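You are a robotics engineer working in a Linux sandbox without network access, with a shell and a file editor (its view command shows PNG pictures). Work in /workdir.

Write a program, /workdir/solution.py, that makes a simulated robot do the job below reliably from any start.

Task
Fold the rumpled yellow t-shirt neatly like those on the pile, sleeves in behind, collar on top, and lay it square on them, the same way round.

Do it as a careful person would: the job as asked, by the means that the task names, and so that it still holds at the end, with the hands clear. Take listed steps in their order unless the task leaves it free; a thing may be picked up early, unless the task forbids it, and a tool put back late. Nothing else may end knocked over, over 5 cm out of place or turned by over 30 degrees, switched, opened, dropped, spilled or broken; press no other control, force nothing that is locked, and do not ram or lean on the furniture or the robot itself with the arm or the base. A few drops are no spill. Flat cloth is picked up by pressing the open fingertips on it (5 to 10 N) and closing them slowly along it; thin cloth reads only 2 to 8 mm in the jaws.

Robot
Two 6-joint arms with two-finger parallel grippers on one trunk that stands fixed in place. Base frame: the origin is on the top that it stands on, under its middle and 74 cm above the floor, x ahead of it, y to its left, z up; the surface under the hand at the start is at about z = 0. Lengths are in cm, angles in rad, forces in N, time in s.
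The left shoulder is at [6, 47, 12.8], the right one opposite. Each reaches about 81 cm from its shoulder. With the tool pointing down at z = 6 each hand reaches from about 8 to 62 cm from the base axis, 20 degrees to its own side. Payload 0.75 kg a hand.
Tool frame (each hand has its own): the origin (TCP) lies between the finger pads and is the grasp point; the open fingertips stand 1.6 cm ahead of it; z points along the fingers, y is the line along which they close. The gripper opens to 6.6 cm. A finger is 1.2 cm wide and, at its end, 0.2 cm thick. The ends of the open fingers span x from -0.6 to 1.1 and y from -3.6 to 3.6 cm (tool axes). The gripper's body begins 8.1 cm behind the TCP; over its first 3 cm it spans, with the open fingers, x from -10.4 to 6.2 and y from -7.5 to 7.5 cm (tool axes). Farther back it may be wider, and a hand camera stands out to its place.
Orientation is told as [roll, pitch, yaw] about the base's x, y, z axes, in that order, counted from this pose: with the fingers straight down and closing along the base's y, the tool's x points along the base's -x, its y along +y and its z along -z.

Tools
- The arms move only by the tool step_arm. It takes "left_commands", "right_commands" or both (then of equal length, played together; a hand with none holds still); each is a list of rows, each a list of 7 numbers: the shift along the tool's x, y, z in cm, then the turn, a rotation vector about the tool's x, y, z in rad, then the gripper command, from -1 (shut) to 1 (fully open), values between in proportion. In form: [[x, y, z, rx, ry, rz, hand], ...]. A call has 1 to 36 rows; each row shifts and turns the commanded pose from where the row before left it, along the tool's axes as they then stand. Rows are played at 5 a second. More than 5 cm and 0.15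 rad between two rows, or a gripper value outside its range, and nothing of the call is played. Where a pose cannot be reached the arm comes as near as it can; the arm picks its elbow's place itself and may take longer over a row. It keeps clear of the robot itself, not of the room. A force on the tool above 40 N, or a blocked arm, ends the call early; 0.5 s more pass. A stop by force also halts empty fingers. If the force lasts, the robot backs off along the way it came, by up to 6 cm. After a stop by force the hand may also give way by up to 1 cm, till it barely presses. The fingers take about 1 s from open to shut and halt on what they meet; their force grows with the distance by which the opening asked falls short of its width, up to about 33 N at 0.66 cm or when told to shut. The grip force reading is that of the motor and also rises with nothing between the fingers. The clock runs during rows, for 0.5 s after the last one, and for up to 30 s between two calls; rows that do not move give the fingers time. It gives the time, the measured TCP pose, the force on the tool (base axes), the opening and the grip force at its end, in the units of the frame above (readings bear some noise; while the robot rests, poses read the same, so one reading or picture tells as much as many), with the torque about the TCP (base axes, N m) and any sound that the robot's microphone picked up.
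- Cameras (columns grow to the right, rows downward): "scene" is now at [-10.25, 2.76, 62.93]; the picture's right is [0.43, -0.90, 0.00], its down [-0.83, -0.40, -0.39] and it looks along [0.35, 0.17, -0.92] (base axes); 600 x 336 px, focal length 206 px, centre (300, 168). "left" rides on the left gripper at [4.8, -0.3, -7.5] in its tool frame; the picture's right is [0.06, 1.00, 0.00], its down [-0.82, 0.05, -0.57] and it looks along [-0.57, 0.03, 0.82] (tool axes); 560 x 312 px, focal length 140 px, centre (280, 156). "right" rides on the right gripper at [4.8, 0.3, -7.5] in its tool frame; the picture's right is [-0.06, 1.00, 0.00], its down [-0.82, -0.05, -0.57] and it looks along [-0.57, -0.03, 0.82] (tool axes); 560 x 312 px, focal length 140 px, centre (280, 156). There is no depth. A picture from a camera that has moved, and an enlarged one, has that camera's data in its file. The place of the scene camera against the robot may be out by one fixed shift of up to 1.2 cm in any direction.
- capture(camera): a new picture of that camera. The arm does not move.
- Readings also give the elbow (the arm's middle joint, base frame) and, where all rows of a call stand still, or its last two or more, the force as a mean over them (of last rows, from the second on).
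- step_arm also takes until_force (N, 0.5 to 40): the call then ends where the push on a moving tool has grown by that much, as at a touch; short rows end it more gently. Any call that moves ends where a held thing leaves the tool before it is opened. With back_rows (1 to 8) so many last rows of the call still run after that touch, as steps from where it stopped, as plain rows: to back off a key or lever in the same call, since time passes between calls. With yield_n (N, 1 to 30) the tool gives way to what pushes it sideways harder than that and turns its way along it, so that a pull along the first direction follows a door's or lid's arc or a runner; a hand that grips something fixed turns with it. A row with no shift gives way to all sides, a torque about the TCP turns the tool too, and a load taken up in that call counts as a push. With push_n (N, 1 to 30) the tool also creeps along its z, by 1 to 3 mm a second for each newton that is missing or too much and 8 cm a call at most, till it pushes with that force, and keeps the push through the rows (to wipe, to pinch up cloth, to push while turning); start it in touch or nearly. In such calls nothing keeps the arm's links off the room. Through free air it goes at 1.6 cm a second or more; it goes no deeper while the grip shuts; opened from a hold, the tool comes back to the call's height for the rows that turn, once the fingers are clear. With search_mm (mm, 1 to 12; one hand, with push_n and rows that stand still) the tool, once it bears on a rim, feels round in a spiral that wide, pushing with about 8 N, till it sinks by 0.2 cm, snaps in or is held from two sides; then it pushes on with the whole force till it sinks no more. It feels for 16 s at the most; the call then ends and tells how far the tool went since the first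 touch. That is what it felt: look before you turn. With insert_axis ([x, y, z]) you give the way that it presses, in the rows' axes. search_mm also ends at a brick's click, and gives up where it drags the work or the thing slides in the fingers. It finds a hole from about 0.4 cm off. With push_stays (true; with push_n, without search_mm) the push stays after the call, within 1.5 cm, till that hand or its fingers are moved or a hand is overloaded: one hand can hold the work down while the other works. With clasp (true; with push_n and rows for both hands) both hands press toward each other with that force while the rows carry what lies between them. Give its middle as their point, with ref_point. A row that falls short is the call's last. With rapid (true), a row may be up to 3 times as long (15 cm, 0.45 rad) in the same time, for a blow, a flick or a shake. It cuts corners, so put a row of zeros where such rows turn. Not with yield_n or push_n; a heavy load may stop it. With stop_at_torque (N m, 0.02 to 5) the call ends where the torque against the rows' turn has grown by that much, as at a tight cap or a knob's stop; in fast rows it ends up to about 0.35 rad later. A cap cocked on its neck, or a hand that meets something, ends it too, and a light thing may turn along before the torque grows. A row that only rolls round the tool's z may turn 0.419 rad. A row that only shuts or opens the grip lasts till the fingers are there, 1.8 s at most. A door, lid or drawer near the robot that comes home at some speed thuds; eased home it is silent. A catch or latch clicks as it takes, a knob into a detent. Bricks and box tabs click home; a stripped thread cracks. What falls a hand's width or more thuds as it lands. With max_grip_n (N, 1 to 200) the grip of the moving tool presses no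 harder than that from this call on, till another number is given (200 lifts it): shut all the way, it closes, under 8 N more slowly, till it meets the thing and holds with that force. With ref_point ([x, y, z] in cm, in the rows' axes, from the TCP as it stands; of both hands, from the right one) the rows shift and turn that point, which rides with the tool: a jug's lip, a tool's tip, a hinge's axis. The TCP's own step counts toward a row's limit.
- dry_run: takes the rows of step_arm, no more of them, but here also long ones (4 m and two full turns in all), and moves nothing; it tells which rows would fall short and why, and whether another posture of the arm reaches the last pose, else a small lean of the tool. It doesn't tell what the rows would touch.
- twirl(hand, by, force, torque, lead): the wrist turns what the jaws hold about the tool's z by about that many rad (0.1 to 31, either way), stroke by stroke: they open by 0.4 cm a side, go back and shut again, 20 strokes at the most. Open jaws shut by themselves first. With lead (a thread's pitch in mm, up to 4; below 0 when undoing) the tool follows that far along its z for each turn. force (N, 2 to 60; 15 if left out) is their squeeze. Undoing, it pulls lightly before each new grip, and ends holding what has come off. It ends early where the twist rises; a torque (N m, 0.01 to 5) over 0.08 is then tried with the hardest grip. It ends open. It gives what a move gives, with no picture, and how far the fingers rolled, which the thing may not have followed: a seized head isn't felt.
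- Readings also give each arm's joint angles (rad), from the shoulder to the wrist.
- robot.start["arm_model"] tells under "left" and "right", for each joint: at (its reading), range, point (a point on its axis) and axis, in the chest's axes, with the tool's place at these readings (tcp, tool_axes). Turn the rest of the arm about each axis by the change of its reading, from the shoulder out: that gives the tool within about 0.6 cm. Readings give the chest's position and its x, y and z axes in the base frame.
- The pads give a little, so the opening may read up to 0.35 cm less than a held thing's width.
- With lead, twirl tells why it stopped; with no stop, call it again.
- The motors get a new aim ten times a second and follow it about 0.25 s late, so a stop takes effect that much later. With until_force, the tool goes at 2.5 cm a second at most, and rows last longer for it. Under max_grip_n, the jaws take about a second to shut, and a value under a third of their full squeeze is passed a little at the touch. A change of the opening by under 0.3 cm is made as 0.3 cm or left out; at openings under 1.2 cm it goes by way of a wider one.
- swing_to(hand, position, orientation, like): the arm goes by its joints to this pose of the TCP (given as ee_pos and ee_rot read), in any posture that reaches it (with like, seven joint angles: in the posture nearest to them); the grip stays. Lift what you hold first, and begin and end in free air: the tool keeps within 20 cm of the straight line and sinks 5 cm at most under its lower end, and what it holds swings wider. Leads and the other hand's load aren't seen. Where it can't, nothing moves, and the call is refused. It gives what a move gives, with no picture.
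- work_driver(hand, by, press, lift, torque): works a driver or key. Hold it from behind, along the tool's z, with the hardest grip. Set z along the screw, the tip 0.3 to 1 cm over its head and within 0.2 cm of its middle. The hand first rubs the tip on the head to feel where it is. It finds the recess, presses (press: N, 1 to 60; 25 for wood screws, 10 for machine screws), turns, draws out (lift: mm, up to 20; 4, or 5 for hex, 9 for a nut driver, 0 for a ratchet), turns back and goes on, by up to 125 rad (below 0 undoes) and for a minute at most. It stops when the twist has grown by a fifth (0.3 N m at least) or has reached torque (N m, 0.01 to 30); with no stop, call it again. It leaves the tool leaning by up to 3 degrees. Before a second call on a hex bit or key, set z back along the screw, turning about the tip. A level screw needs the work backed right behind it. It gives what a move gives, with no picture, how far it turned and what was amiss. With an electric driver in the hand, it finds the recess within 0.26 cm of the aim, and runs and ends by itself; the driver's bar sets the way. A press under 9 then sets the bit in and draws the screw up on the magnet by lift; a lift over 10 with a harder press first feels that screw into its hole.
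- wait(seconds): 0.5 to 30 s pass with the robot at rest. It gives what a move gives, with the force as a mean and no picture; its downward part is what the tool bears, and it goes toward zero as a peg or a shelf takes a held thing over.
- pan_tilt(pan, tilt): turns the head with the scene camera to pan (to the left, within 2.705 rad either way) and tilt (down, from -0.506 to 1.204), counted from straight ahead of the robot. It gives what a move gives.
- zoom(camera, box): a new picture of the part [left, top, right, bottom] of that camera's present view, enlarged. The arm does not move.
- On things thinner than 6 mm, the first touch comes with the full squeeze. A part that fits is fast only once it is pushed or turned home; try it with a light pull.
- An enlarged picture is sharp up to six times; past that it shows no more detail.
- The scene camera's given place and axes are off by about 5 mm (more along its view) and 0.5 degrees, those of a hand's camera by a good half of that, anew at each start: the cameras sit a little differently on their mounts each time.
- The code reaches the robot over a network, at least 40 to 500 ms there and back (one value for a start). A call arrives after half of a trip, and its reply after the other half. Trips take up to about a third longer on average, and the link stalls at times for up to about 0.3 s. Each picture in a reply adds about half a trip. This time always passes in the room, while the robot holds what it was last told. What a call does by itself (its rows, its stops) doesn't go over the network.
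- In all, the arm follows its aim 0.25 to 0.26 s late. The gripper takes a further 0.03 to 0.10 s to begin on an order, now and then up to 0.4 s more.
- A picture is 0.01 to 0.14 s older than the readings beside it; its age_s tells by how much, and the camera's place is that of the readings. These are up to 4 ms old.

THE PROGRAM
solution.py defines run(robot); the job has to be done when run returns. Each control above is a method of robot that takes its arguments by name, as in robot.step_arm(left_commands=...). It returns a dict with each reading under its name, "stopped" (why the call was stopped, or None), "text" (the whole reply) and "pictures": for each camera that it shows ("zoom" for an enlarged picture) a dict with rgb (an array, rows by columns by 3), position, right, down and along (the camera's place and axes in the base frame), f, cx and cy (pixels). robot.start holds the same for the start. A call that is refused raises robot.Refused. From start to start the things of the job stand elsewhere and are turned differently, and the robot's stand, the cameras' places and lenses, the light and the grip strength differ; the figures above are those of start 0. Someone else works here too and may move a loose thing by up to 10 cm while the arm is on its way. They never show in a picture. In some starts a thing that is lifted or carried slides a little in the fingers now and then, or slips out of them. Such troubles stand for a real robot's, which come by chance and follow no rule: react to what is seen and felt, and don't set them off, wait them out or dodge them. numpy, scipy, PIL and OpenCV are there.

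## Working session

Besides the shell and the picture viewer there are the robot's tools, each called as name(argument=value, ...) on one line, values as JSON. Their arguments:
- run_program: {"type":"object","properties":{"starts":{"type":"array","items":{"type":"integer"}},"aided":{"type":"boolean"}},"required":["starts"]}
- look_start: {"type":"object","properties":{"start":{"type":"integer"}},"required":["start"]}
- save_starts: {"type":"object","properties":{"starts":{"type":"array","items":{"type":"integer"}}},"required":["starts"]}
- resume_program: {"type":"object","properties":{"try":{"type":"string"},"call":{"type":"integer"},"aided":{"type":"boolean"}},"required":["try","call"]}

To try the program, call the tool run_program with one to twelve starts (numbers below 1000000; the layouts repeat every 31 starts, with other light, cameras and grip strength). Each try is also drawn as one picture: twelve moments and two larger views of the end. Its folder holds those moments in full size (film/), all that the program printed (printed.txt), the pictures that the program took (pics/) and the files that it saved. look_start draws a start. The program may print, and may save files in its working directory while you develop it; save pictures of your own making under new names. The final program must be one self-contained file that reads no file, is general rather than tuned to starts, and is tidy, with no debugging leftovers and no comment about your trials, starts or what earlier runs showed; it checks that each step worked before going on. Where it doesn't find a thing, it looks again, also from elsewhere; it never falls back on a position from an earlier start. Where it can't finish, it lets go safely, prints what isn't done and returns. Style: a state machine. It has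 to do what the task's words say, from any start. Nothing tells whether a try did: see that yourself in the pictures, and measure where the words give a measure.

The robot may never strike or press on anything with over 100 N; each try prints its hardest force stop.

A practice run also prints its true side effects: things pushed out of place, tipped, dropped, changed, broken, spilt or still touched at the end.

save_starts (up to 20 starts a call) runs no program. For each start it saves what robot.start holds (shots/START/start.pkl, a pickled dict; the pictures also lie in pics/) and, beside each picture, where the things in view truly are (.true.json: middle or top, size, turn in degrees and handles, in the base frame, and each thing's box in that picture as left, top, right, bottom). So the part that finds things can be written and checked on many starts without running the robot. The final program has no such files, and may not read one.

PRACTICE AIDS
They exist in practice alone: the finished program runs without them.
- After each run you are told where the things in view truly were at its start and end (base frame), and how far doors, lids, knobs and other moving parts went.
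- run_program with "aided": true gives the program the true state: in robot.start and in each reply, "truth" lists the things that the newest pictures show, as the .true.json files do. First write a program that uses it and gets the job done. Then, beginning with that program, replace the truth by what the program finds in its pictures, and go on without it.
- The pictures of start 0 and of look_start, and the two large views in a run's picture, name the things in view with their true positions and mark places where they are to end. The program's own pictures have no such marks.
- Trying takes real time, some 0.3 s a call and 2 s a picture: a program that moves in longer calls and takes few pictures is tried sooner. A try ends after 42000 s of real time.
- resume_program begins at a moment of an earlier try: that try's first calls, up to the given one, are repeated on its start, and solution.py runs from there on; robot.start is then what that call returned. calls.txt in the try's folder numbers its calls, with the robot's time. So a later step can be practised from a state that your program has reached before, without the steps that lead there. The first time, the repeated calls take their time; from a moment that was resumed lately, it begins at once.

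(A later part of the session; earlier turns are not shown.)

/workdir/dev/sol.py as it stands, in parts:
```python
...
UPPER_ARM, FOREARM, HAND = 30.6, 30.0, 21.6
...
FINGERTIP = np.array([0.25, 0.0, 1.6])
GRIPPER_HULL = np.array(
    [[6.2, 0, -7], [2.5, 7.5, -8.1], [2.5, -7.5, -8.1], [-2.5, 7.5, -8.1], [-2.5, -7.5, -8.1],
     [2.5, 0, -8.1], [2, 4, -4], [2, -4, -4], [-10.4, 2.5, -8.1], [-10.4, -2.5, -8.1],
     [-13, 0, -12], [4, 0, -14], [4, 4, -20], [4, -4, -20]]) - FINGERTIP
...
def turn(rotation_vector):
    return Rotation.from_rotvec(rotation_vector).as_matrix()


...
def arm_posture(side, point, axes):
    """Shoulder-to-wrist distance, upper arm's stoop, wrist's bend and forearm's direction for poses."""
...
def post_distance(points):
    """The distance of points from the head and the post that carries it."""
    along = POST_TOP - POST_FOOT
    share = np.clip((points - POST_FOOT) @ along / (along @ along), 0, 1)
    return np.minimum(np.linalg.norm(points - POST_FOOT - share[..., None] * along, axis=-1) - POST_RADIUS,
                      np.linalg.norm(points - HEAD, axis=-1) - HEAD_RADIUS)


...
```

run_program(starts=[0,1,3,10,18,16,17,11,30])

```text
start 0: the program ran to its end; ended at 149 s after 66 calls; force stops 0; side effects: none; picture: runs/012_start0/film.png
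truly, at the start (base frame, cm): yellow t-shirt middle [21.8, 18.7, 2.6], its own corners (two of the hem, then the upper outer ends) [[23.5, 18.0, 0.1], [20.5, 23.9, 0.1], [18.6, 27.7, 0.5], [27.9, 11.0, 0.1]], the middle of its top edge [22.5, 30.2, 0.1], 24% lying open; water bottle middle [53.0, -75.0, 10.7], turned -78.0 degrees; folded yellow t-shirt middle [23.4, -9.1, 5.2], turned -91.0 degrees; folded yellow t-shirt middle [24.1, -8.6, 3.1], turned -89.0 degrees
truly, at the end (base frame, cm): yellow t-shirt middle [21.8, 18.7, 2.6], its own corners (two of the hem, then the upper outer ends) [[23.5, 18.0, 0.1], [20.5, 23.9, 0.1], [18.6, 27.7, 0.5], [27.9, 11.0, 0.1]], the middle of its top edge [22.5, 30.2, 0.1], 24% lying open; lunch box lid middle [52.7, 66.9, 6.7], turned to -0.0 degrees (shut 0.0, open 105.0); lid middle [53.0, -75.0, 21.0], turned -78.0 degrees; lunch box middle [53.0, 67.0, 2.2], turned -78.0 degrees; water bottle middle [53.0, -75.0, 10.7], turned -78.0 degrees; folded yellow t-shirt middle [23.4, -9.1, 5.2], turned -91.0 degrees
truly, parts that move: lunch box lid turns from 0 (shut) to 105 (open) degrees: -0 at the start, -0 to -0 on the way, -0 at the end

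start 1: the program ran to its end; ended at 139 s after 68 calls; force stops 0; side effects: none; picture: runs/012_start1/film.png
truly, at the start (base frame, cm): yellow t-shirt middle [17.4, -13.9, 2.6], its own corners (two of the hem, then the upper outer ends) [[15.5, -13.8, 0.1], [20.5, -18.2, 0.1], [23.7, -21.0, 0.5], [8.9, -8.9, 0.1]], the middle of its top edge [21.0, -24.8, 0.1], 24% lying open; folded yellow t-shirt middle [11.2, 22.4, 5.2], turned 106.0 degrees
truly, at the end (base frame, cm): yellow t-shirt middle [17.4, -13.9, 2.6], its own corners (two of the hem, then the upper outer ends) [[15.5, -13.8, 0.1], [20.5, -18.2, 0.1], [23.7, -21.0, 0.5], [8.9, -8.9, 0.1]], the middle of its top edge [21.0, -24.8, 0.1], 24% lying open
truly, parts that move: lunch box lid turns from 0 (shut) to 105 (open) degrees: -0 at the start, -0 to -0 on the way, -0 at the end

start 3: the program ran to its end; ended at 155 s after 70 calls; force stops 0; side effects: none; picture: runs/012_start3/film.png
truly, at the start (base frame, cm): yellow t-shirt middle [20.1, -18.6, 2.6], its own corners (two of the hem, then the upper outer ends) [[18.2, -18.2, 0.1], [22.4, -23.4, 0.1], [25.1, -26.7, 0.5], [12.5, -12.3, 0.1]], the middle of its top edge [21.7, -30.0, 0.1], 24% lying open; folded yellow t-shirt middle [13.4, 23.1, 5.2], turned 90.0 degrees; folded yellow t-shirt middle [12.6, 22.6, 3.1], turned 91.0 degrees; folded yellow t-shirt middle [13.4, 23.4, 1.0], turned 88.0 degrees; blue paint bottle middle [32.0, 83.5, 2.4], turned 30.0 degrees
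truly, at the end (base frame, cm): yellow t-shirt middle [20.1, -18.6, 2.6], its own corners (two of the hem, then the upper outer ends) [[18.2, -18.2, 0.1], [22.4, -23.4, 0.1], [25.1, -26.7, 0.5], [12.5, -12.3, 0.1]], the middle of its top edge [21.7, -30.0, 0.1], 24% lying open

start 10: the program ran to its end; ended at 117 s after 57 calls; force stops 0; side effects: none; picture: runs/012_start10/film.png
truly, at the start (base frame, cm): yellow t-shirt middle [17.9, -22.4, 2.6], its own corners (two of the hem, then the upper outer ends) [[16.0, -22.4, 0.1], [21.1, -26.7, 0.1], [24.3, -29.4, 0.5], [9.3, -17.6, 0.1]], the middle of its top edge [21.7, -33.3, 0.1], 24% lying open; folded yellow t-shirt middle [20.1, 16.8, 5.2], turned 116.0 degrees; folded yellow t-shirt middle [19.9, 16.5, 3.1], turned 117.0 degrees; folded yellow t-shirt middle [20.1, 17.3, 1.0], turned 114.0 degrees; blue paint bottle middle [32.0, 83.5, 2.4], turned 30.0 degrees
truly, at the end (base frame, cm): yellow t-shirt middle [17.9, -22.4, 2.6], its own corners (two of the hem, then the upper outer ends) [[16.0, -22.4, 0.1], [21.1, -26.7, 0.1], [24.3, -29.4, 0.5], [9.3, -17.6, 0.1]], the middle of its top edge [21.7, -33.3, 0.1], 24% lying open; folded yellow t-shirt middle [20.1, 16.8, 5.2], turned 116.0 degrees; folded yellow t-shirt middle [19.9, 16.5, 3.1], turned 117.0 degrees; folded yellow t-shirt middle [20.1, 17.3, 1.0], turned 114.0 degrees; lunch box lid middle [-17.7, -67.0, 6.7], turned to -0.0 degrees (shut 0.0, open 105.0)
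truly, parts that move: lunch box lid turns from 0 (shut) to 105 (open) degrees: -0 at the start, -0 to -0 on the way, -0 at the end

start 18: the program ran to its end; ended at 277 s after 115 calls; force stops 0; side effects: none; picture: runs/012_start18/film.png
truly, at the start (base frame, cm): yellow t-shirt middle [13.4, -14.2, 2.6], its own corners (two of the hem, then the upper outer ends) [[11.5, -14.2, 0.1], [16.8, -18.3, 0.1], [20.2, -20.8, 0.5], [4.5, -9.9, 0.1]], the middle of its top edge [17.8, -24.8, 0.1], 24% lying open
truly, at the end (base frame, cm): yellow t-shirt middle [13.4, -14.2, 2.6], its own corners (two of the hem, then the upper outer ends) [[11.5, -14.2, 0.1], [16.8, -18.3, 0.1], [20.2, -20.8, 0.5], [4.5, -9.9, 0.1]], the middle of its top edge [17.8, -24.8, 0.1], 24% lying open; folded yellow t-shirt middle [3.3, 23.2, 5.2], turned 71.0 degrees; folded yellow t-shirt middle [2.7, 23.1, 3.1], turned 72.0 degrees; folded yellow t-shirt middle [3.5, 23.3, 1.0], turned 70.0 degrees

start 16: the program ran to its end; ended at 149 s after 63 calls; force stops 0; side effects: none; picture: runs/012_start16/film.png
truly, at the start (base frame, cm): yellow t-shirt middle [16.3, 6.2, 2.6], its own corners (two of the hem, then the upper outer ends) [[17.9, 5.2, 0.1], [15.6, 11.5, 0.1], [14.1, 15.4, 0.5], [21.5, -2.2, 0.1]], the middle of its top edge [18.3, 17.5, 0.1], 24% lying open; folded yellow t-shirt middle [29.3, -32.1, 5.2], turned -109.0 degrees; folded yellow t-shirt middle [29.8, -32.0, 3.1], turned -108.0 degrees; folded yellow t-shirt middle [29.1, -32.2, 1.0], turned -111.0 degrees; water bottle middle [53.0, -85.0, 10.7], turned -78.0 degrees
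truly, at the end (base frame, cm): yellow t-shirt middle [16.3, 6.2, 2.6], its own corners (two of the hem, then the upper outer ends) [[17.9, 5.2, 0.1], [15.6, 11.5, 0.1], [14.1, 15.4, 0.5], [21.5, -2.2, 0.1]], the middle of its top edge [18.3, 17.5, 0.1], 24% lying open; folded yellow t-shirt middle [29.3, -32.1, 5.2], turned -109.0 degrees; folded yellow t-shirt middle [29.8, -32.0, 3.1], turned -108.0 degrees; folded yellow t-shirt middle [29.1, -32.2, 1.0], turned -111.0 degrees; lunch box lid middle [52.7, 56.9, 6.7], turned to -0.0 degrees (shut 0.0, open 105.0); lunch box middle [53.0, 57.0, 2.2], turned -78.0 degrees; lid middle [53.0, -85.0, 21.0], turned -78.0 degrees
truly, parts that move: lunch box lid turns from 0 (shut) to 105 (open) degrees: -0 at the start, -0 to -0 on the way, -0 at the end

start 17: the program ran to its end; ended at 215 s after 93 calls; force stops 0; side effects: none; picture: runs/012_start17/film.png
truly, at the start (base frame, cm): yellow t-shirt middle [21.6, 4.9, 2.6], its own corners (two of the hem, then the upper outer ends) [[23.4, 4.5, 0.1], [19.2, 9.7, 0.1], [16.5, 13.0, 0.5], [29.1, -1.4, 0.1]], the middle of its top edge [19.9, 16.3, 0.1], 24% lying open; lunch box lid middle [52.7, 51.9, 6.7], turned to -0.0 degrees (shut 0.0, open 105.0); folded yellow t-shirt middle [28.7, -29.3, 5.2], turned -120.0 degrees; lunch box middle [53.0, 52.0, 2.2], turned -78.0 degrees; folded yellow t-shirt middle [29.2, -28.7, 3.1], turned -118.0 degrees; folded yellow t-shirt middle [28.4, -29.0, 1.0], turned -121.0 degrees
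truly, at the end (base frame, cm): yellow t-shirt middle [21.6, 4.9, 2.6], its own corners (two of the hem, then the upper outer ends) [[23.4, 4.5, 0.1], [19.2, 9.7, 0.1], [16.5, 13.0, 0.5], [29.1, -1.4, 0.1]], the middle of its top edge [19.9, 16.3, 0.1], 24% lying open; folded yellow t-shirt middle [28.7, -29.3, 5.2], turned -120.0 degrees; lunch box lid middle [52.7, 51.9, 6.7], turned to -0.0 degrees (shut 0.0, open 105.0); folded yellow t-shirt middle [29.2, -28.7, 3.1], turned -118.0 degrees; folded yellow t-shirt middle [28.4, -29.0, 1.0], turned -121.0 degrees; lunch box middle [53.0, 52.0, 2.2], turned -78.0 degrees
truly, parts that move: lunch box lid turns from 0 (shut) to 105 (open) degrees: -0 at the start, -0 to -0 on the way, -0 at the end

start 11: the program ran to its end; ended at 153 s after 68 calls; force stops 0; side effects: none; picture: runs/012_start11/film.png
truly, at the start (base frame, cm): yellow t-shirt middle [22.9, 12.5, 2.6], its own corners (two of the hem, then the upper outer ends) [[24.6, 11.7, 0.1], [21.4, 17.6, 0.1], [19.3, 21.3, 0.5], [29.3, 4.9, 0.1]], the middle of its top edge [23.2, 24.0, 0.1], 24% lying open; water bottle middle [53.0, -80.0, 10.7], turned -78.0 degrees; folded yellow t-shirt middle [19.9, -13.5, 5.2], turned -73.0 degrees; folded yellow t-shirt middle [20.3, -12.9, 3.1], turned -72.0 degrees; lunch box lid middle [52.7, 61.9, 6.7], turned to -0.0 degrees (shut 0.0, open 105.0); folded yellow t-shirt middle [20.0, -13.4, 1.0], turned -74.0 degrees
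truly, at the end (base frame, cm): yellow t-shirt middle [22.9, 12.5, 2.6], its own corners (two of the hem, then the upper outer ends) [[24.6, 11.7, 0.1], [21.4, 17.6, 0.1], [19.3, 21.3, 0.5], [29.3, 4.9, 0.1]], the middle of its top edge [23.2, 24.0, 0.1], 24% lying open; lunch box lid middle [52.7, 61.9, 6.7], turned to -0.0 degrees (shut 0.0, open 105.0); lunch box middle [53.0, 62.0, 2.2], turned -78.0 degrees; lid middle [53.0, -80.0, 21.0], turned -78.0 degrees; folded yellow t-shirt middle [19.9, -13.5, 5.2], turned -73.0 degrees; water bottle middle [53.0, -80.0, 10.7], turned -78.0 degrees; folded yellow t-shirt middle [20.3, -12.9, 3.1], turned -72.0 degrees; folded yellow t-shirt middle [20.0, -13.4, 1.0], turned -74.0 degrees
truly, parts that move: lunch box lid turns from 0 (shut) to 105 (open) degrees: -0 at the start, -0 to -0 on the way, -0 at the end

start 30: the program ran to its end; ended at 197 s after 75 calls; force stops 0; side effects: none; picture: runs/012_start30/film.png
truly, at the start (base frame, cm): yellow t-shirt middle [12.1, 11.6, 2.6], its own corners (two of the hem, then the upper outer ends) [[13.5, 10.4, 0.1], [12.4, 17.0, 0.1], [11.7, 21.1, 0.5], [15.5, 2.4, 0.1]], the middle of its top edge [16.3, 22.4, 0.1], 24% lying open; water bottle middle [48.0, -80.0, 10.7], turned -78.0 degrees; folded yellow t-shirt middle [20.6, -18.9, 5.2], turned -120.0 degrees; folded yellow t-shirt middle [21.1, -18.3, 3.1], turned -119.0 degrees; lunch box lid middle [47.7, 61.9, 6.7], turned to -0.0 degrees (shut 0.0, open 105.0); folded yellow t-shirt middle [20.3, -18.6, 1.0], turned -122.0 degrees; lunch box middle [48.0, 62.0, 2.2], turned -78.0 degrees
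truly, at the end (base frame, cm): yellow t-shirt middle [12.1, 11.6, 2.6], its own corners (two of the hem, then the upper outer ends) [[13.5, 10.4, 0.1], [12.4, 17.0, 0.1], [11.7, 21.1, 0.5], [15.5, 2.4, 0.1]], the middle of its top edge [16.3, 22.4, 0.1], 24% lying open; lunch box lid middle [47.7, 61.9, 6.7], turned to -0.0 degrees (shut 0.0, open 105.0); lunch box middle [48.0, 62.0, 2.2], turned -78.0 degrees; folded yellow t-shirt middle [20.6, -18.9, 5.2], turned -120.0 degrees; folded yellow t-shirt middle [21.1, -18.3, 3.1], turned -119.0 degrees; folded yellow t-shirt middle [20.3, -18.6, 1.0], turned -122.0 degrees; water bottle middle [48.0, -80.0, 10.7], turned -78.0 degrees
truly, parts that move: lunch box lid turns from 0 (shut) to 105 (open) degrees: -0 at the start, -0 to -0 on the way, -0 at the end
```

```bash
cd /workdir; for s in 0 1 3 10 18 16 17 11 30; do echo "== $s"; grep -h "TEXT\|SETBACK\|CRASH\|FINISHED\|Error\|^[a-z_]*: \|SLOW" runs/012_start$s/log.txt | cut -c1-420; grep -o "^\[[0-9]*\] [0-9]*s/[0-9]* [A-Z_]*$" runs/012_start$s/log.txt | awk '{printf "%s@%s ", $3, $2}' | sed -e 's#/[0-9]*##g'; echo; done
```

```text
== 0
FINISHED [66] 149s/573 setbacks 0
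CALIBRATE@0s SHAKE_OUT@3s LAY_BY_SHOULDERS@44s FOLD_FIRST_SIDE@71s FOLD_SECOND_SIDE@99s LAY_ON_PILE@119s CHECK_PILE@143s DONE@149s 
== 1
   TEXT 59 right hand out of reach, approached as far as the arm can: row 11 (row 11: joint 5 at its end (1 is at the shoulder); short by 0.9 cm and 0.105 rad)
   TEXT 60 right hand out of reach, approached as far as the arm can: row 1 (row 1: joint 5 at its end (1 is at the shoulder); short by 1.0 cm and 0.14 rad)
   SETBACK [60] 128s/451 l [ -2.9 -26.7  28.4] w0.30 q[ 1.6  0.7  0.9  1.   0.3 -2.1] | r [ 10.3 -35.6  27.9] w0.30 q[-0.2 -0.8  2.2  0.8  2.2 -1.7]
lay_on_pile: a hand fell short of its pose
   TEXT 62 right hand out of reach, approached as far as the arm can: row 3 (row 3: joint 5 at its end (1 is at the shoulder); short by 1.0 cm and 0.122 rad)
   SETBACK [62] 131s/462 l [ -2.9 -26.7  28.4] w0.30 q[ 1.6  0.7  0.9  1.   0.3 -2.1] | r [ 10.3 -35.5  27.8] w3.50 q[-0.2 -0.8  2.2  0.8  2.2 -1.7]
recover: a hand fell short of its pose
   TEXT 64 right hand out of reach, approached as far as the arm can: row 3 (row 3: joint 5 at its end (1 is at the shoulder); short by 1.0 cm and 0.122 rad)
   SETBACK [64] 134s/473 l [ -3.  -26.7  28.4] w0.30 q[ 1.6  0.7  0.9  1.   0.3 -2.1] | r [ 10.3 -35.5  27.6] w3.50 q[-0.2 -0.8  2.2  0.8  2.2 -1.7]
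recover: a hand fell short of its pose
   TEXT 66 right hand out of reach, approached as far as the arm can: row 3 (row 3: joint 5 at its end (1 is at the shoulder); short by 1.0 cm and 0.122 rad)
   SETBACK [66] 136s/480 l [ -3.  -26.7  28.4] w0.30 q[ 1.6  0.7  0.9  1.   0.3 -2.1] | r [ 10.4 -35.4  27.5] w3.50 q[-0.2 -0.8  2.3  0.8  2.2 -1.7]
recover: a hand fell short of its pose
   TEXT 68 right hand out of reach, approached as far as the arm can: row 3 (row 3: joint 5 at its end (1 is at the shoulder); short by 1.1 cm and 0.122 rad)
FINISHED [68] 139s/488 setbacks 4
CALIBRATE@0s SHAKE_OUT@3s LAY_BY_SHOULDERS@40s FOLD_FIRST_SIDE@67s FOLD_SECOND_SIDE@92s LAY_ON_PILE@111s RECOVER@128s RECOVER@131s RECOVER@134s GIVE_UP@136s 
== 3
   TEXT 61 right hand out of reach, approached as far as the arm can: row 12 (row 12: joint 5 at its end (1 is at the shoulder); short by 0.4 cm and 0.052 rad)
   TEXT 62 right hand out of reach, approached as far as the arm can: row 1 (row 1: joint 5 at its end (1 is at the shoulder); short by 1.0 cm and 0.122 rad)
   SETBACK [62] 143s/503 l [ -2.6 -26.7  28.2] w0.30 q[ 1.6  0.7  0.9  1.1  0.3 -2.2] | r [ 10.4 -35.7  27.7] w0.30 q[-0.2 -0.8  2.2  0.8  2.2 -1.7]
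lay_on_pile: a hand fell short of its pose
   TEXT 64 right hand out of reach, approached as far as the arm can: row 3 (row 3: joint 5 at its end (1 is at the shoulder); short by 1.0 cm and 0.122 rad)
   SETBACK [64] 147s/516 l [ -2.7 -26.8  28.2] w0.30 q[ 1.6  0.7  0.9  1.1  0.3 -2.2] | r [ 10.4 -35.6  27.6] w3.50 q[-0.2 -0.8  2.2  0.8  2.2 -1.7]
recover: a hand fell short of its pose
   TEXT 66 right hand out of reach, approached as far as the arm can: row 3 (row 3: joint 5 at its end (1 is at the shoulder); short by 1.0 cm and 0.122 rad)
   SETBACK [66] 149s/527 l [ -2.7 -26.8  28.3] w0.30 q[ 1.6  0.7  0.9  1.1  0.3 -2.2] | r [ 10.5 -35.5  27.5] w3.50 q[-0.2 -0.8  2.2  0.8  2.2 -1.8]
recover: a hand fell short of its pose
   TEXT 68 right hand out of reach, approached as far as the arm can: row 3 (row 3: joint 5 at its end (1 is at the shoulder); short by 1.0 cm and 0.122 rad)
   SETBACK [68] 152s/536 l [ -2.8 -26.8  28.3] w0.30 q[ 1.6  0.7  0.9  1.1  0.3 -2.2] | r [ 10.5 -35.5  27.3] w3.50 q[-0.2 -0.8  2.3  0.8  2.2 -1.8]
recover: a hand fell short of its pose
   TEXT 70 right hand out of reach, approached as far as the arm can: row 3 (row 3: joint 5 at its end (1 is at the shoulder); short by 1.0 cm and 0.105 rad)
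FINISHED [70] 155s/543 setbacks 4
CALIBRATE@0s SHAKE_OUT@3s LAY_BY_SHOULDERS@46s FOLD_FIRST_SIDE@74s FOLD_SECOND_SIDE@103s LAY_ON_PILE@124s RECOVER@143s RECOVER@147s RECOVER@149s GIVE_UP@152s 
== 10
   TEXT 33 left hand out of reach, approached as far as the arm can: row 12 (row 12: the arm would meet the robot's body; short by 4.5 cm and 0.07 rad)
   SETBACK [33] 72s/269 l [ 6.   7.  14.3] w3.20 q[ 1.9  0.2  1.6 -0.6  1.5  1.6] | r [  5.7 -33.5  14.7] w3.20 q[ 1.7 -0.9  2.4 -0.1  1.5  0.5]
lay_by_hem: a hand fell short of its pose
   TEXT 41 left hand out of reach, approached as far as the arm can: row 12 (row 12: the arm would meet the robot's body; short by 3.7 cm and 0.052 rad)
   SETBACK [41] 87s/324 l [ 5.7  7.2 14.4] w3.20 q[ 1.9  0.2  1.6 -0.6  1.5  1.6] | r [  6.3 -33.7  14.8] w3.20 q[ 1.6 -0.9  2.4 -0.1  1.5  0.7]
lay_by_hem: a hand fell short of its pose
   TEXT 49 left hand out of reach, approached as far as the arm can: row 12 (row 12: the arm would meet the robot's body; short by 3.6 cm and 0.052 rad)
   SETBACK [49] 102s/372 l [ 5.7  7.1 14.2] w3.20 q[ 1.9  0.1  1.6 -0.6  1.5  1.6] | r [  6.4 -33.5  14.8] w3.20 q[ 1.6 -0.9  2.4 -0.   1.5  0.7]
lay_by_hem: a hand fell short of its pose
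   TEXT 57 left hand out of reach, approached as far as the arm can: row 12 (row 12: the arm would meet the robot's body; short by 3.4 cm and 0.052 rad)
   SETBACK [57] 117s/426 l [ 5.6  7.1 14.8] w3.20 q[ 1.9  0.2  1.6 -0.6  1.5  1.6] | r [  6.2 -33.4  14.8] w3.20 q[ 1.6 -0.9  2.3 -0.   1.5  0.7]
lay_by_hem: a hand fell short of its pose
FINISHED [57] 117s/426 setbacks 4
CALIBRATE@0s SHAKE_OUT@3s LAY_BY_SHOULDERS@41s LAY_BY_HEM@68s RECOVER@72s LAY_BY_HEM@83s RECOVER@87s LAY_BY_HEM@98s RECOVER@102s LAY_BY_HEM@113s GIVE_UP@117s 
== 18
   TEXT 60 left hand out of reach, approached as far as the arm can: row 3 (row 3: the arm would meet the robot's body; short by 1.9 cm and 0.017 rad)
   SETBACK [60] 153s/554 l [  0.6 -13.4  24. ] w0.30 q[ 1.7  0.3  1.2 -0.2  0.8 -1. ] | r [ 13.3 -20.   26.1] w0.30 q[ 0.9 -0.3  1.8  0.6  1.7 -1.6]
lay_on_pile: a hand fell short of its pose
   TEXT 76 left hand out of reach, approached as far as the arm can: row 3 (row 3: the arm would meet the robot's body; short by 1.7 cm and 0.017 rad)
   SETBACK [76] 189s/702 l [  0.4 -13.2  24. ] w0.30 q[ 1.7  0.3  1.2 -0.1  0.8 -1. ] | r [ 13.2 -20.2  25.9] w0.30 q[ 0.9 -0.3  1.8  0.6  1.7 -1.6]
lay_on_pile: a hand fell short of its pose
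   TEXT 92 left hand out of reach, approached as far as the arm can: row 3 (row 3: the arm would meet the robot's body; short by 1.5 cm and 0.017 rad)
   SETBACK [92] 224s/865 l [  0.5 -13.   24.1] w0.30 q[ 1.7  0.3  1.3 -0.1  0.8 -1. ] | r [ 13.2 -20.2  26.1] w0.30 q[ 0.9 -0.3  1.8  0.6  1.7 -1.6]
lay_on_pile: a hand fell short of its pose
   TEXT 108 left hand out of reach, approached as far as the arm can: row 3 (row 3: the arm would meet the robot's body; short by 1.6 cm and 0.017 rad)
   SETBACK [108] 260s/1010 l [  0.5 -13.1  24.1] w0.30 q[ 1.7  0.3  1.2 -0.1  0.8 -1. ] | r [ 13.2 -20.1  26. ] w0.30 q[ 0.9 -0.3  1.8  0.6  1.7 -1.6]
lay_on_pile: a hand fell short of its pose
FINISHED [115] 276s/1077 setbacks 4
CALIBRATE@0s SHAKE_OUT@3s LAY_BY_SHOULDERS@51s FOLD_FIRST_SIDE@82s FOLD_SECOND_SIDE@112s LAY_ON_PILE@135s RECOVER@153s LAY_ON_PILE@170s RECOVER@189s LAY_ON_PILE@206s RECOVER@224s LAY_ON_PILE@241s GIVE_UP@260s 
== 16
FINISHED [63] 149s/673 setbacks 0
CALIBRATE@0s SHAKE_OUT@3s LAY_BY_SHOULDERS@44s FOLD_FIRST_SIDE@70s FOLD_SECOND_SIDE@96s LAY_ON_PILE@120s CHECK_PILE@143s DONE@149s 
== 17
   SETBACK [53] 124s/437 l [32.6 46.8 23.7] w1.50 q[ 0.  -0.3  1.8  0.   1.6 -0.1] | r [ 32.9 -47.   23.4] w1.50 q[-0.  -0.3  1.8  0.   1.6 -1.1]
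lay_on_pile: the hands cannot work there
   TEXT 61 right hand out of reach, approached as far as the arm can: row 6 (row 6: the arm is stretched; short by 1.1 cm and 0.0 rad)
   SETBACK [61] 147s/510 l [23.  35.9  4.8] w1.50 q[ 0.6 -0.5  2.3 -0.   1.3 -0.6] | r [43.4  0.9  3. ] w1.50 q[ 0.9  1.   0.3  0.1  1.7 -1. ]
assess: a hand fell short of its pose
   TEXT 65 right hand out of reach, approached as far as the arm can: row 4 (row 4: the arm is stretched; short by 1.4 cm and 0.017 rad)
   SETBACK [65] 154s/535 l [32.7 46.9 23.4] w3.50 q[ 0.  -0.3  1.8 -0.   1.6 -0. ] | r [43.2  0.5  6. ] w3.50 q[ 0.9  1.   0.3  0.1  1.7 -1. ]
recover: a hand fell short of its pose
FINISHED [93] 215s/776 setbacks 3
CALIBRATE@0s SHAKE_OUT@4s LAY_BY_SHOULDERS@48s FOLD_FIRST_SIDE@74s FOLD_SECOND_SIDE@100s LAY_ON_PILE@124s FOLD_FIRST_SIDE@124s RECOVER@147s RECOVER@154s FOLD_SECOND_SIDE@163s LAY_ON_PILE@185s CHECK_PILE@209s DONE@215s 
== 11
   TEXT 51 left hand out of reach, approached as far as the arm can: row 7 (row 7: the arm is stretched; short by 1.3 cm and 0.0 rad)
   SETBACK [51] 115s/424 l [51.5 14.7  8.2] w1.50 q[ 0.6  1.   0.3 -0.   1.9  0.9] | r [14.8 -0.3  8. ] w1.50 q[ 1.4  0.3  1.4 -0.1  1.2  0.9]
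assess: a hand fell short of its pose
FINISHED [68] 153s/559 setbacks 1
CALIBRATE@0s SHAKE_OUT@3s LAY_BY_SHOULDERS@44s FOLD_FIRST_SIDE@70s FOLD_SECOND_SIDE@98s RECOVER@115s LAY_ON_PILE@126s CHECK_PILE@147s DONE@153s 
== 30
FINISHED [75] 196s/711 setbacks 0
CALIBRATE@0s SHAKE_OUT@3s LAY_BY_SHOULDERS@50s LAY_BY_HEM@78s FOLD_FIRST_SIDE@107s FOLD_SECOND_SIDE@136s LAY_ON_PILE@160s CHECK_PILE@190s DONE@196s 
```

```bash
cd /workdir; grep -A7 "LAY_ON_PILE" runs/012_start1/log.txt | head -9 | cut -c1-260; grep "strips" runs/012_start1/log.txt; grep -A2 "FOLD_FIRST" runs/012_start1/log.txt | head -2 | cut -c1-260;  echo; grep -A6 "LAY_ON_PILE" runs/012_start18/log.txt | head -6 | cut -c1-260;  grep "strips" runs/012_start18/log.txt; echo; grep -B1 -A14 "LAY_ON_PILE" runs/012_start17/log.txt | head -14 | cut -c1-260; grep "strips" runs/012_start17/log.txt; echo;  grep -A8 "FOLD_SECOND" runs/012_start11/log.txt | head -9 | cut -c1-260
```

```text
[52] 111s/399 LAY_ON_PILE
   plan [(0.0, 6.0)] [] {'l': [(-175, 15), (-161, 60), (166, 48), (177, 12)], 'r': [(151, 30), (147, 36), (91, 60), (85, 36)]}
     press l r=55 tilt=15 z0.2 lag-2.9 F1 > z0.8 lag-2.1 F2 > z0.6 lag-2.5 F2 err [ 0.1 -0. ] w=0.30 3.5s
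     press r r=38 tilt=30 z3.6 lag0.5 F4 > z-0.0 lag0.5 F3 > z-0.9 lag0.3 F1 err [-0.2 -0. ] w=0.30 3.5s
     carry [57] 124s/435 l [  4.8 -20.5  19.6] lag[ 0.3  0.1 -4.4] w0.30 q[ 1.6  0.5  1.2 -0.1  0.5 -1.2] | r [ 19.3 -26.9  23.4] lag[ 0.1 -0.2 -0.6] w0.30 q[ 0.5 -0.3  1.9  0.5  1.8 -2. ]
   plan [(0.0, 8.3)] [] {'l': [(-161, 60), (-168, 84), (-164, 12)], 'r': [(147, 36), (111, 24), (115, 24)]}
   TEXT 59 right hand out of reach, approached as far as the arm can: row 11 (row 11: joint 5 at its end (1 is at the shoulder); short by 0.9 cm and 0.105 rad)
   TEXT 60 right hand out of reach, approached as far as the arm can: row 1 (row 1: joint 5 at its end (1 is at the shoulder); short by 1.0 cm and 0.14 rad)
   pile [11.2 22.1] -164 strips {'1l': (20.6, [23.0, -9.0], 90), '1r': (10.1, [17.0, -12.0], -112), '-1l': (19.6, [19.0, -9.0], 90), '-1r': (14.1, [19.0, -14.0], -105)}
[32] 67s/254 FOLD_FIRST_SIDE
   plan [(53.8, 8.5), (10.1, 1.5)] [1, ([17.0, -12.0], -112)] {'r': [(60, 0), (66, 12), (63, 0)], 'l': [(-119, 0), (-97, 84), (-84, 24)]}

[53] 135s/497 LAY_ON_PILE
   plan [(0.0, 12.8)] [] {'l': [(-168, 5), (-153, 48), (148, 36), (158, 12)], 'r': [(156, 30), (159, 36), (81, 84), (77, 36)]}
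     press l r=53 tilt=5 z2.4 lag-0.7 F4 > z0.0 lag-0.7 F4 > z-1.2 lag-1.4 F-0 err [0.2 0.1] w=0.30 4.3s
     press r r=39 tilt=30 z3.2 lag0.1 F3 > z-0.1 lag0.0 F3 > z-0.9 lag-0.2 F3 err [ 0. -0.] w=0.30 4.3s
     carry [58] 151s/541 l [  2.8 -18.2  21.3] lag[ 0.3  0.3 -2.7] w0.30 q[ 1.6  0.5  1.  -0.1  0.8 -1. ] | r [ 17.2 -24.5  23.3] lag[ 0.1  0.1 -0.7] w0.30 q[ 0.6 -0.3  1.9  0.6  1.8 -2.1]
   TEXT 60 left hand out of reach, approached as far as the arm can: row 3 (row 3: the arm would meet the robot's body; short by 1.9 cm and 0.017 rad)
   pile [ 1.7 24. ] 160 strips {'1l': (22.4, [21.0, -9.0], 90), '1r': (10.7, [15.0, -10.0], -112), '-1l': (15.5, [17.0, -7.0], 98), '-1r': (15.4, [17.0, -14.0], -105)}

[53] 124s/437 look area 826 print 62 | folded (1, -1) len 43.3 top 0.8 hem(r 0.03 s -0.00) side-1(9.1..9.0 r 0.04 b 0.1) side1(10.0..10.0 r 0.03 b 0.1) print [  0.5 -14.7]
[53] 124s/437 LAY_ON_PILE
   plan [(0.0, 83.2)] [] {'l': [(-143, 30), (-142, 36), (-94, 96), (-109, 48)], 'r': [(44, 25), (47, 36), (99, 36), (91, 36)]}
   SETBACK [53] 124s/437 l [32.6 46.8 23.7] w1.50 q[ 0.  -0.3  1.8  0.   1.6 -0.1] | r [ 32.9 -47.   23.4] w1.50 q[-0.  -0.3  1.8  0.   1.6 -1.1]
lay_on_pile: the hands cannot work there
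[53] 124s/437 FOLD_FIRST_SIDE
   plan [(41.6, 3.9), (2.5, 1.4), (54.6, 13.8), (2.7, 0.6)] [-1, ([23.0, 11.0], -60)] {'r': [(120, 0), (112, 12), (108, 12)], 'l': [(-61, 0), (-67, 24), (-66, 0)]}
     press r r=51 tilt=0 z4.1 lag1.2 F4 > z-0.2 lag1.2 F4 > z-1.4 lag0.6 F0 err [-0.   0.1] w=0.30 3.5s
     press l r=21 tilt=0 z3.5 lag0.6 F3 > z-0.2 lag0.5 F3 > z-1.1 lag0.3 F2 err [0.1 0. ] w=0.30 3.5s
     carry [58] 139s/484 r [  4.9 -21.1  35.5] lag[-0.2 -0.1 -0. ] w0.30 q[ 1.5 -0.3  1.4  0.1  1.9 -0.4] | l [-14.8  13.8  34.6] lag[ 0.1  0.1 -0.9] w0.30 q[ 2.  -0.   1.2  0.2  1.6  0.9]
     carry [59] 143s/495 r [35.7 -3.1  5. ] lag[-0.5 -0.   0.5] w0.30 q[ 0.9  0.5  1.1  0.2  1.3 -1. ] | l [16.3 31.5  5.1] lag[ 0.  -0.1  0.6] w0.30 q[ 0.9 -0.5  2.4  0.1  1.3 -0.3]
     carry [60] 144s/500 r [40.7 -0.5  1.1] lag[-0.5  0.   0.6] w0.30 q[ 0.9  0.7  0.9  0.1  1.4 -1. ] | l [20.8 34.   1. ] lag[ 0.2 -0.2  0.6] w0.30 q[ 0.7 -0.5  2.4  0.   1.2 -0.4]
     laid [60] 144s/500 r err[0.1 0.  0.1] w0.30 | l err[ 0.2 -0.1  0. ] w0.30
   TEXT 61 right hand out of reach, approached as far as the arm can: row 6 (row 6: the arm is stretched; short by 1.1 cm and 0.0 rad)
   pile [ 29.3 -29.1] -29 strips {'1l': (2.5, [32.0, 6.0], 30), '1r': (2.5, [18.0, 6.0], -60), '-1l': (4.6, [28.0, 12.0], 60), '-1r': (2.6, [23.0, 11.0], -60)}

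[44] 98s/371 FOLD_SECOND_SIDE
   plan [(0.0, 0.7), (44.2, 1282.3)] [] {'l': [(21, 0), (17, 0), (17, 0)], 'r': [(25, 0), (30, 48), (31, 12)]}
     press l r=53 tilt=0 z3.1 lag0.2 F2 > z0.4 lag0.7 F3 > z0.1 lag0.5 F0 err [-0.  -0.2] w=0.30 3.6s
     press r r=50 tilt=0 z2.5 lag-0.4 F4 > z-0.1 lag-0.4 F3 > z-0.8 lag-0.4 F2 err [0.3 0.1] w=0.30 3.6s
     carry [48] 109s/404 l [43.3 35.2 14.6] lag[ 0.4 -0.1 -0.7] w0.30 q[0.3 0.1 1.5 0.  1.5 0.6] | r [ 7.  20.2 12.8] lag[ 0.4 -0.3 -2.5] w0.30 q[ 1.6  0.6  1.  -0.   0.7  1. ]
     carry [49] 111s/411 l [48.5 22.5  4.4] lag[0.1 0.4 0. ] w0.30 q[ 0.5  0.5  1.2 -0.   1.5  0.8] | r [12.4  7.1  1.5] lag[ 0.3 -0.2 -2.9] w0.30 q[ 1.5  0.5  1.4 -0.   1.   0.9]
     carry [50] 113s/416 l [50.4 17.8  1.1] lag[0.2 0.4 0.1] w0.30 q[ 0.6  0.7  0.9 -0.   1.5  0.9] | r [13.8  3.1  0.4] lag[ 0.1 -0.1 -2.6] w0.30 q[ 1.4  0.4  1.4 -0.1  1.1  0.9]
     laid [50] 113s/416 l err[0.1 0.  0.1] w0.30 | r err[-0.2  0.2 -0.6] w0.30
   TEXT 51 left hand out of reach, approached as far as the arm can: row 7 (row 7: the arm is stretched; short by 1.3 cm and 0.0 rad)
```

```bash
cd /workdir; cat > dev/fk.py <<'EOF'
import sys,pickle; sys.path.insert(0,'/workdir/dev')
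from sol import *
ST=pickle.load(open('/workdir/shots/0/start.pkl','rb')); M=ST['arm_model']
def fk(side,q):
    m=M[side]; J=m['joints']; q=list(q)
    if len(q)==6: q.insert(2,0.)
    R=np.eye(3); t=np.zeros(3); pts=[]
    for j,a in zip(J,q):
        p=np.array(j['point']); Q=turn(np.array(j['axis'])*(a-j['at'])); pts.append(R@p+t+(0,0,12.8)); t=t+R@(p-Q@p); R=R@Q
    A=R@np.array(m['tool_axes']).T
    return R@m['tcp']+t+(0,0,12.8)+A@FINGERTIP,A,pts
if __name__=='__main__':
    np.set_printoptions(precision=1,suppress=True)
    print(M['left'].keys())
    for q,tip in(([1.7,.3,1.2,-.2,.8,-1.],(.6,-13.4,24)),([1.9,.2,1.6,-.6,1.5,1.6],(6,7,18.1)),([1.9,.1,1.6,-.6,1.5,1.6],(5.7,7.1,18.1))):
        p,A,pts=fk('left',q); p=np.array(tip); hull=p+GRIPPER_HULL@A.T; _,_,_,fa=arm_posture('left',p,A); arm=p-HAND*A[:,2]-fa*np.array([[0],[9],[18]])
        print(p,A[:,2],'hull',post_distance(hull),'arm',post_distance(arm),arm[0],pts[-2])
EOF
python dev/fk.py; head -c 600 runs/012_start10/calls.txt; grep -n "^33\b" runs/012_start10/calls.txt | cut -c1-300; grep -A2 "LAY_BY_HEM" runs/012_start10/log.txt | head -3 | cut -c1-250
```

```text
dict_keys(['at', 'range', 'point', 'axis', 'slides', 'tcp', 'tool_axes'])
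1 1.7 s pan_tilt
2 2.9 s step_arm
3 3.0 s capture
4 3.6 s zoom
5 8.9 s step_arm
6 9.9 s step_arm
7 12.2 s step_arm
8 16.2 s step_arm
9 18.9 s step_arm
10 21.2 s step_arm
11 21.3 s capture
12 21.5 s zoom
13 25.1 s step_arm
14 26.3 s step_arm
15 28.3 s step_arm
16 32.5 s step_arm
17 36.2 s step_arm
18 41.1 s step_arm
19 41.2 s capture
20 41.5 s zoom
21 45.1 s step_arm
22 47.9 s step_arm
23 49.1 s step_arm
24 51.1 s step_arm
25 54.0 s step_arm
26 56.8 s step_arm
27 59.4 s step_arm
28 61.8 s step_arm
29 65.2 s step_arm
30 67.6 s step_arm
31 67.7 s capture
32 68.0 s zoom
33 71.7 s step_arm
34 72.8 33:33 71.7 s step_arm
[32] 68s/255 LAY_BY_HEM
   plan [(213.4, 728.1), (134.4, 19.8)] [([17.0, -22.0], -7)] {'r': [(75, 10), (68, 36), (73, 12)], 'l': [(-10, 45), (-42, 96), (-58, 48)]}
   TEXT 33 left hand out of reach, approached as far as the arm can: row 12 (row 12: the arm would meet the robot's body; short by 4.5 cm and 0.07 rad)Traceback (most recent call last):
  File "/workdir/dev/fk.py", line 16, in <module>
    p,A,pts=fk('left',q); p=np.array(tip); hull=p+GRIPPER_HULL@A.T; _,_,_,fa=arm_posture('left',p,A); arm=p-HAND*A[:,2]-fa*np.array([[0],[9],[18]])
            ~~^^^^^^^^^^
  File "/workdir/dev/fk.py", line 5, in fk
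    m=M[side]; J=m['joints']; q=list(q)
                 ~^^^^^^^^^^
KeyError: 'joints'
```

```bash
cd /workdir; sed -i "s/J=m\['joints'\]/J=[dict(at=a,point=p,axis=x) for a,p,x in zip(m['at'],m['point'],m['axis'])]/" dev/fk.py; python dev/fk.py; python - <<'EOF'
import sys; sys.path.insert(0,'/workdir/dev')
from fk import *
print(M['left']['tool_axes'],M['left']['tcp']); print(fk('left',M['left']['at'])[:2])
EOF
```

```text
dict_keys(['at', 'range', 'point', 'axis', 'slides', 'tcp', 'tool_axes'])
[  0.6 -13.4  24. ] [ 0.  -0.8 -0.7] hull [11.9 15.2  4.  12.9  0.7  9.3 13.6  7.1  7.8  4.9  4.2 10.2 13.4 10.6] arm [ 8.4 14.3 22.1] [-0.4  3.  38.1] [ 0.3  2.9 41.8]
[ 6.   7.  18.1] [ 0.6 -0.1 -0.8] hull [ 7.6 15.1  0.7 16.2  4.8  7.7 12.1  4.7 16.4 13.7 15.9  7.3 11.3  3.7] arm [ 7.  15.9 24.9] [-6.4  8.5 35.8] [-7.3  8.2 34.2]
[ 5.7  7.1 18.1] [ 0.5 -0.1 -0.8] hull [ 8.  15.7  1.2 16.9  5.   8.3 12.3  4.9 17.1 14.1 16.7  8.4 12.9  5.2] arm [ 8.7 17.7 26.6] [-6.1 10.3 35.9] [-6.5 10.4 38.2]
[[-0.9999, 0.0003, 0.016], [0.0005, 1.0, 0.0093], [-0.016, 0.0093, -0.9998]] [28.57, 34.54, 21.71]
(array([28.294425, 34.554955, 32.91432 ]), array([[-9.999e-01,  5.000e-04, -1.600e-02],
       [ 3.000e-04,  1.000e+00,  9.300e-03],
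       [ 1.600e-02,  9.300e-03, -9.998e-01]]))
```

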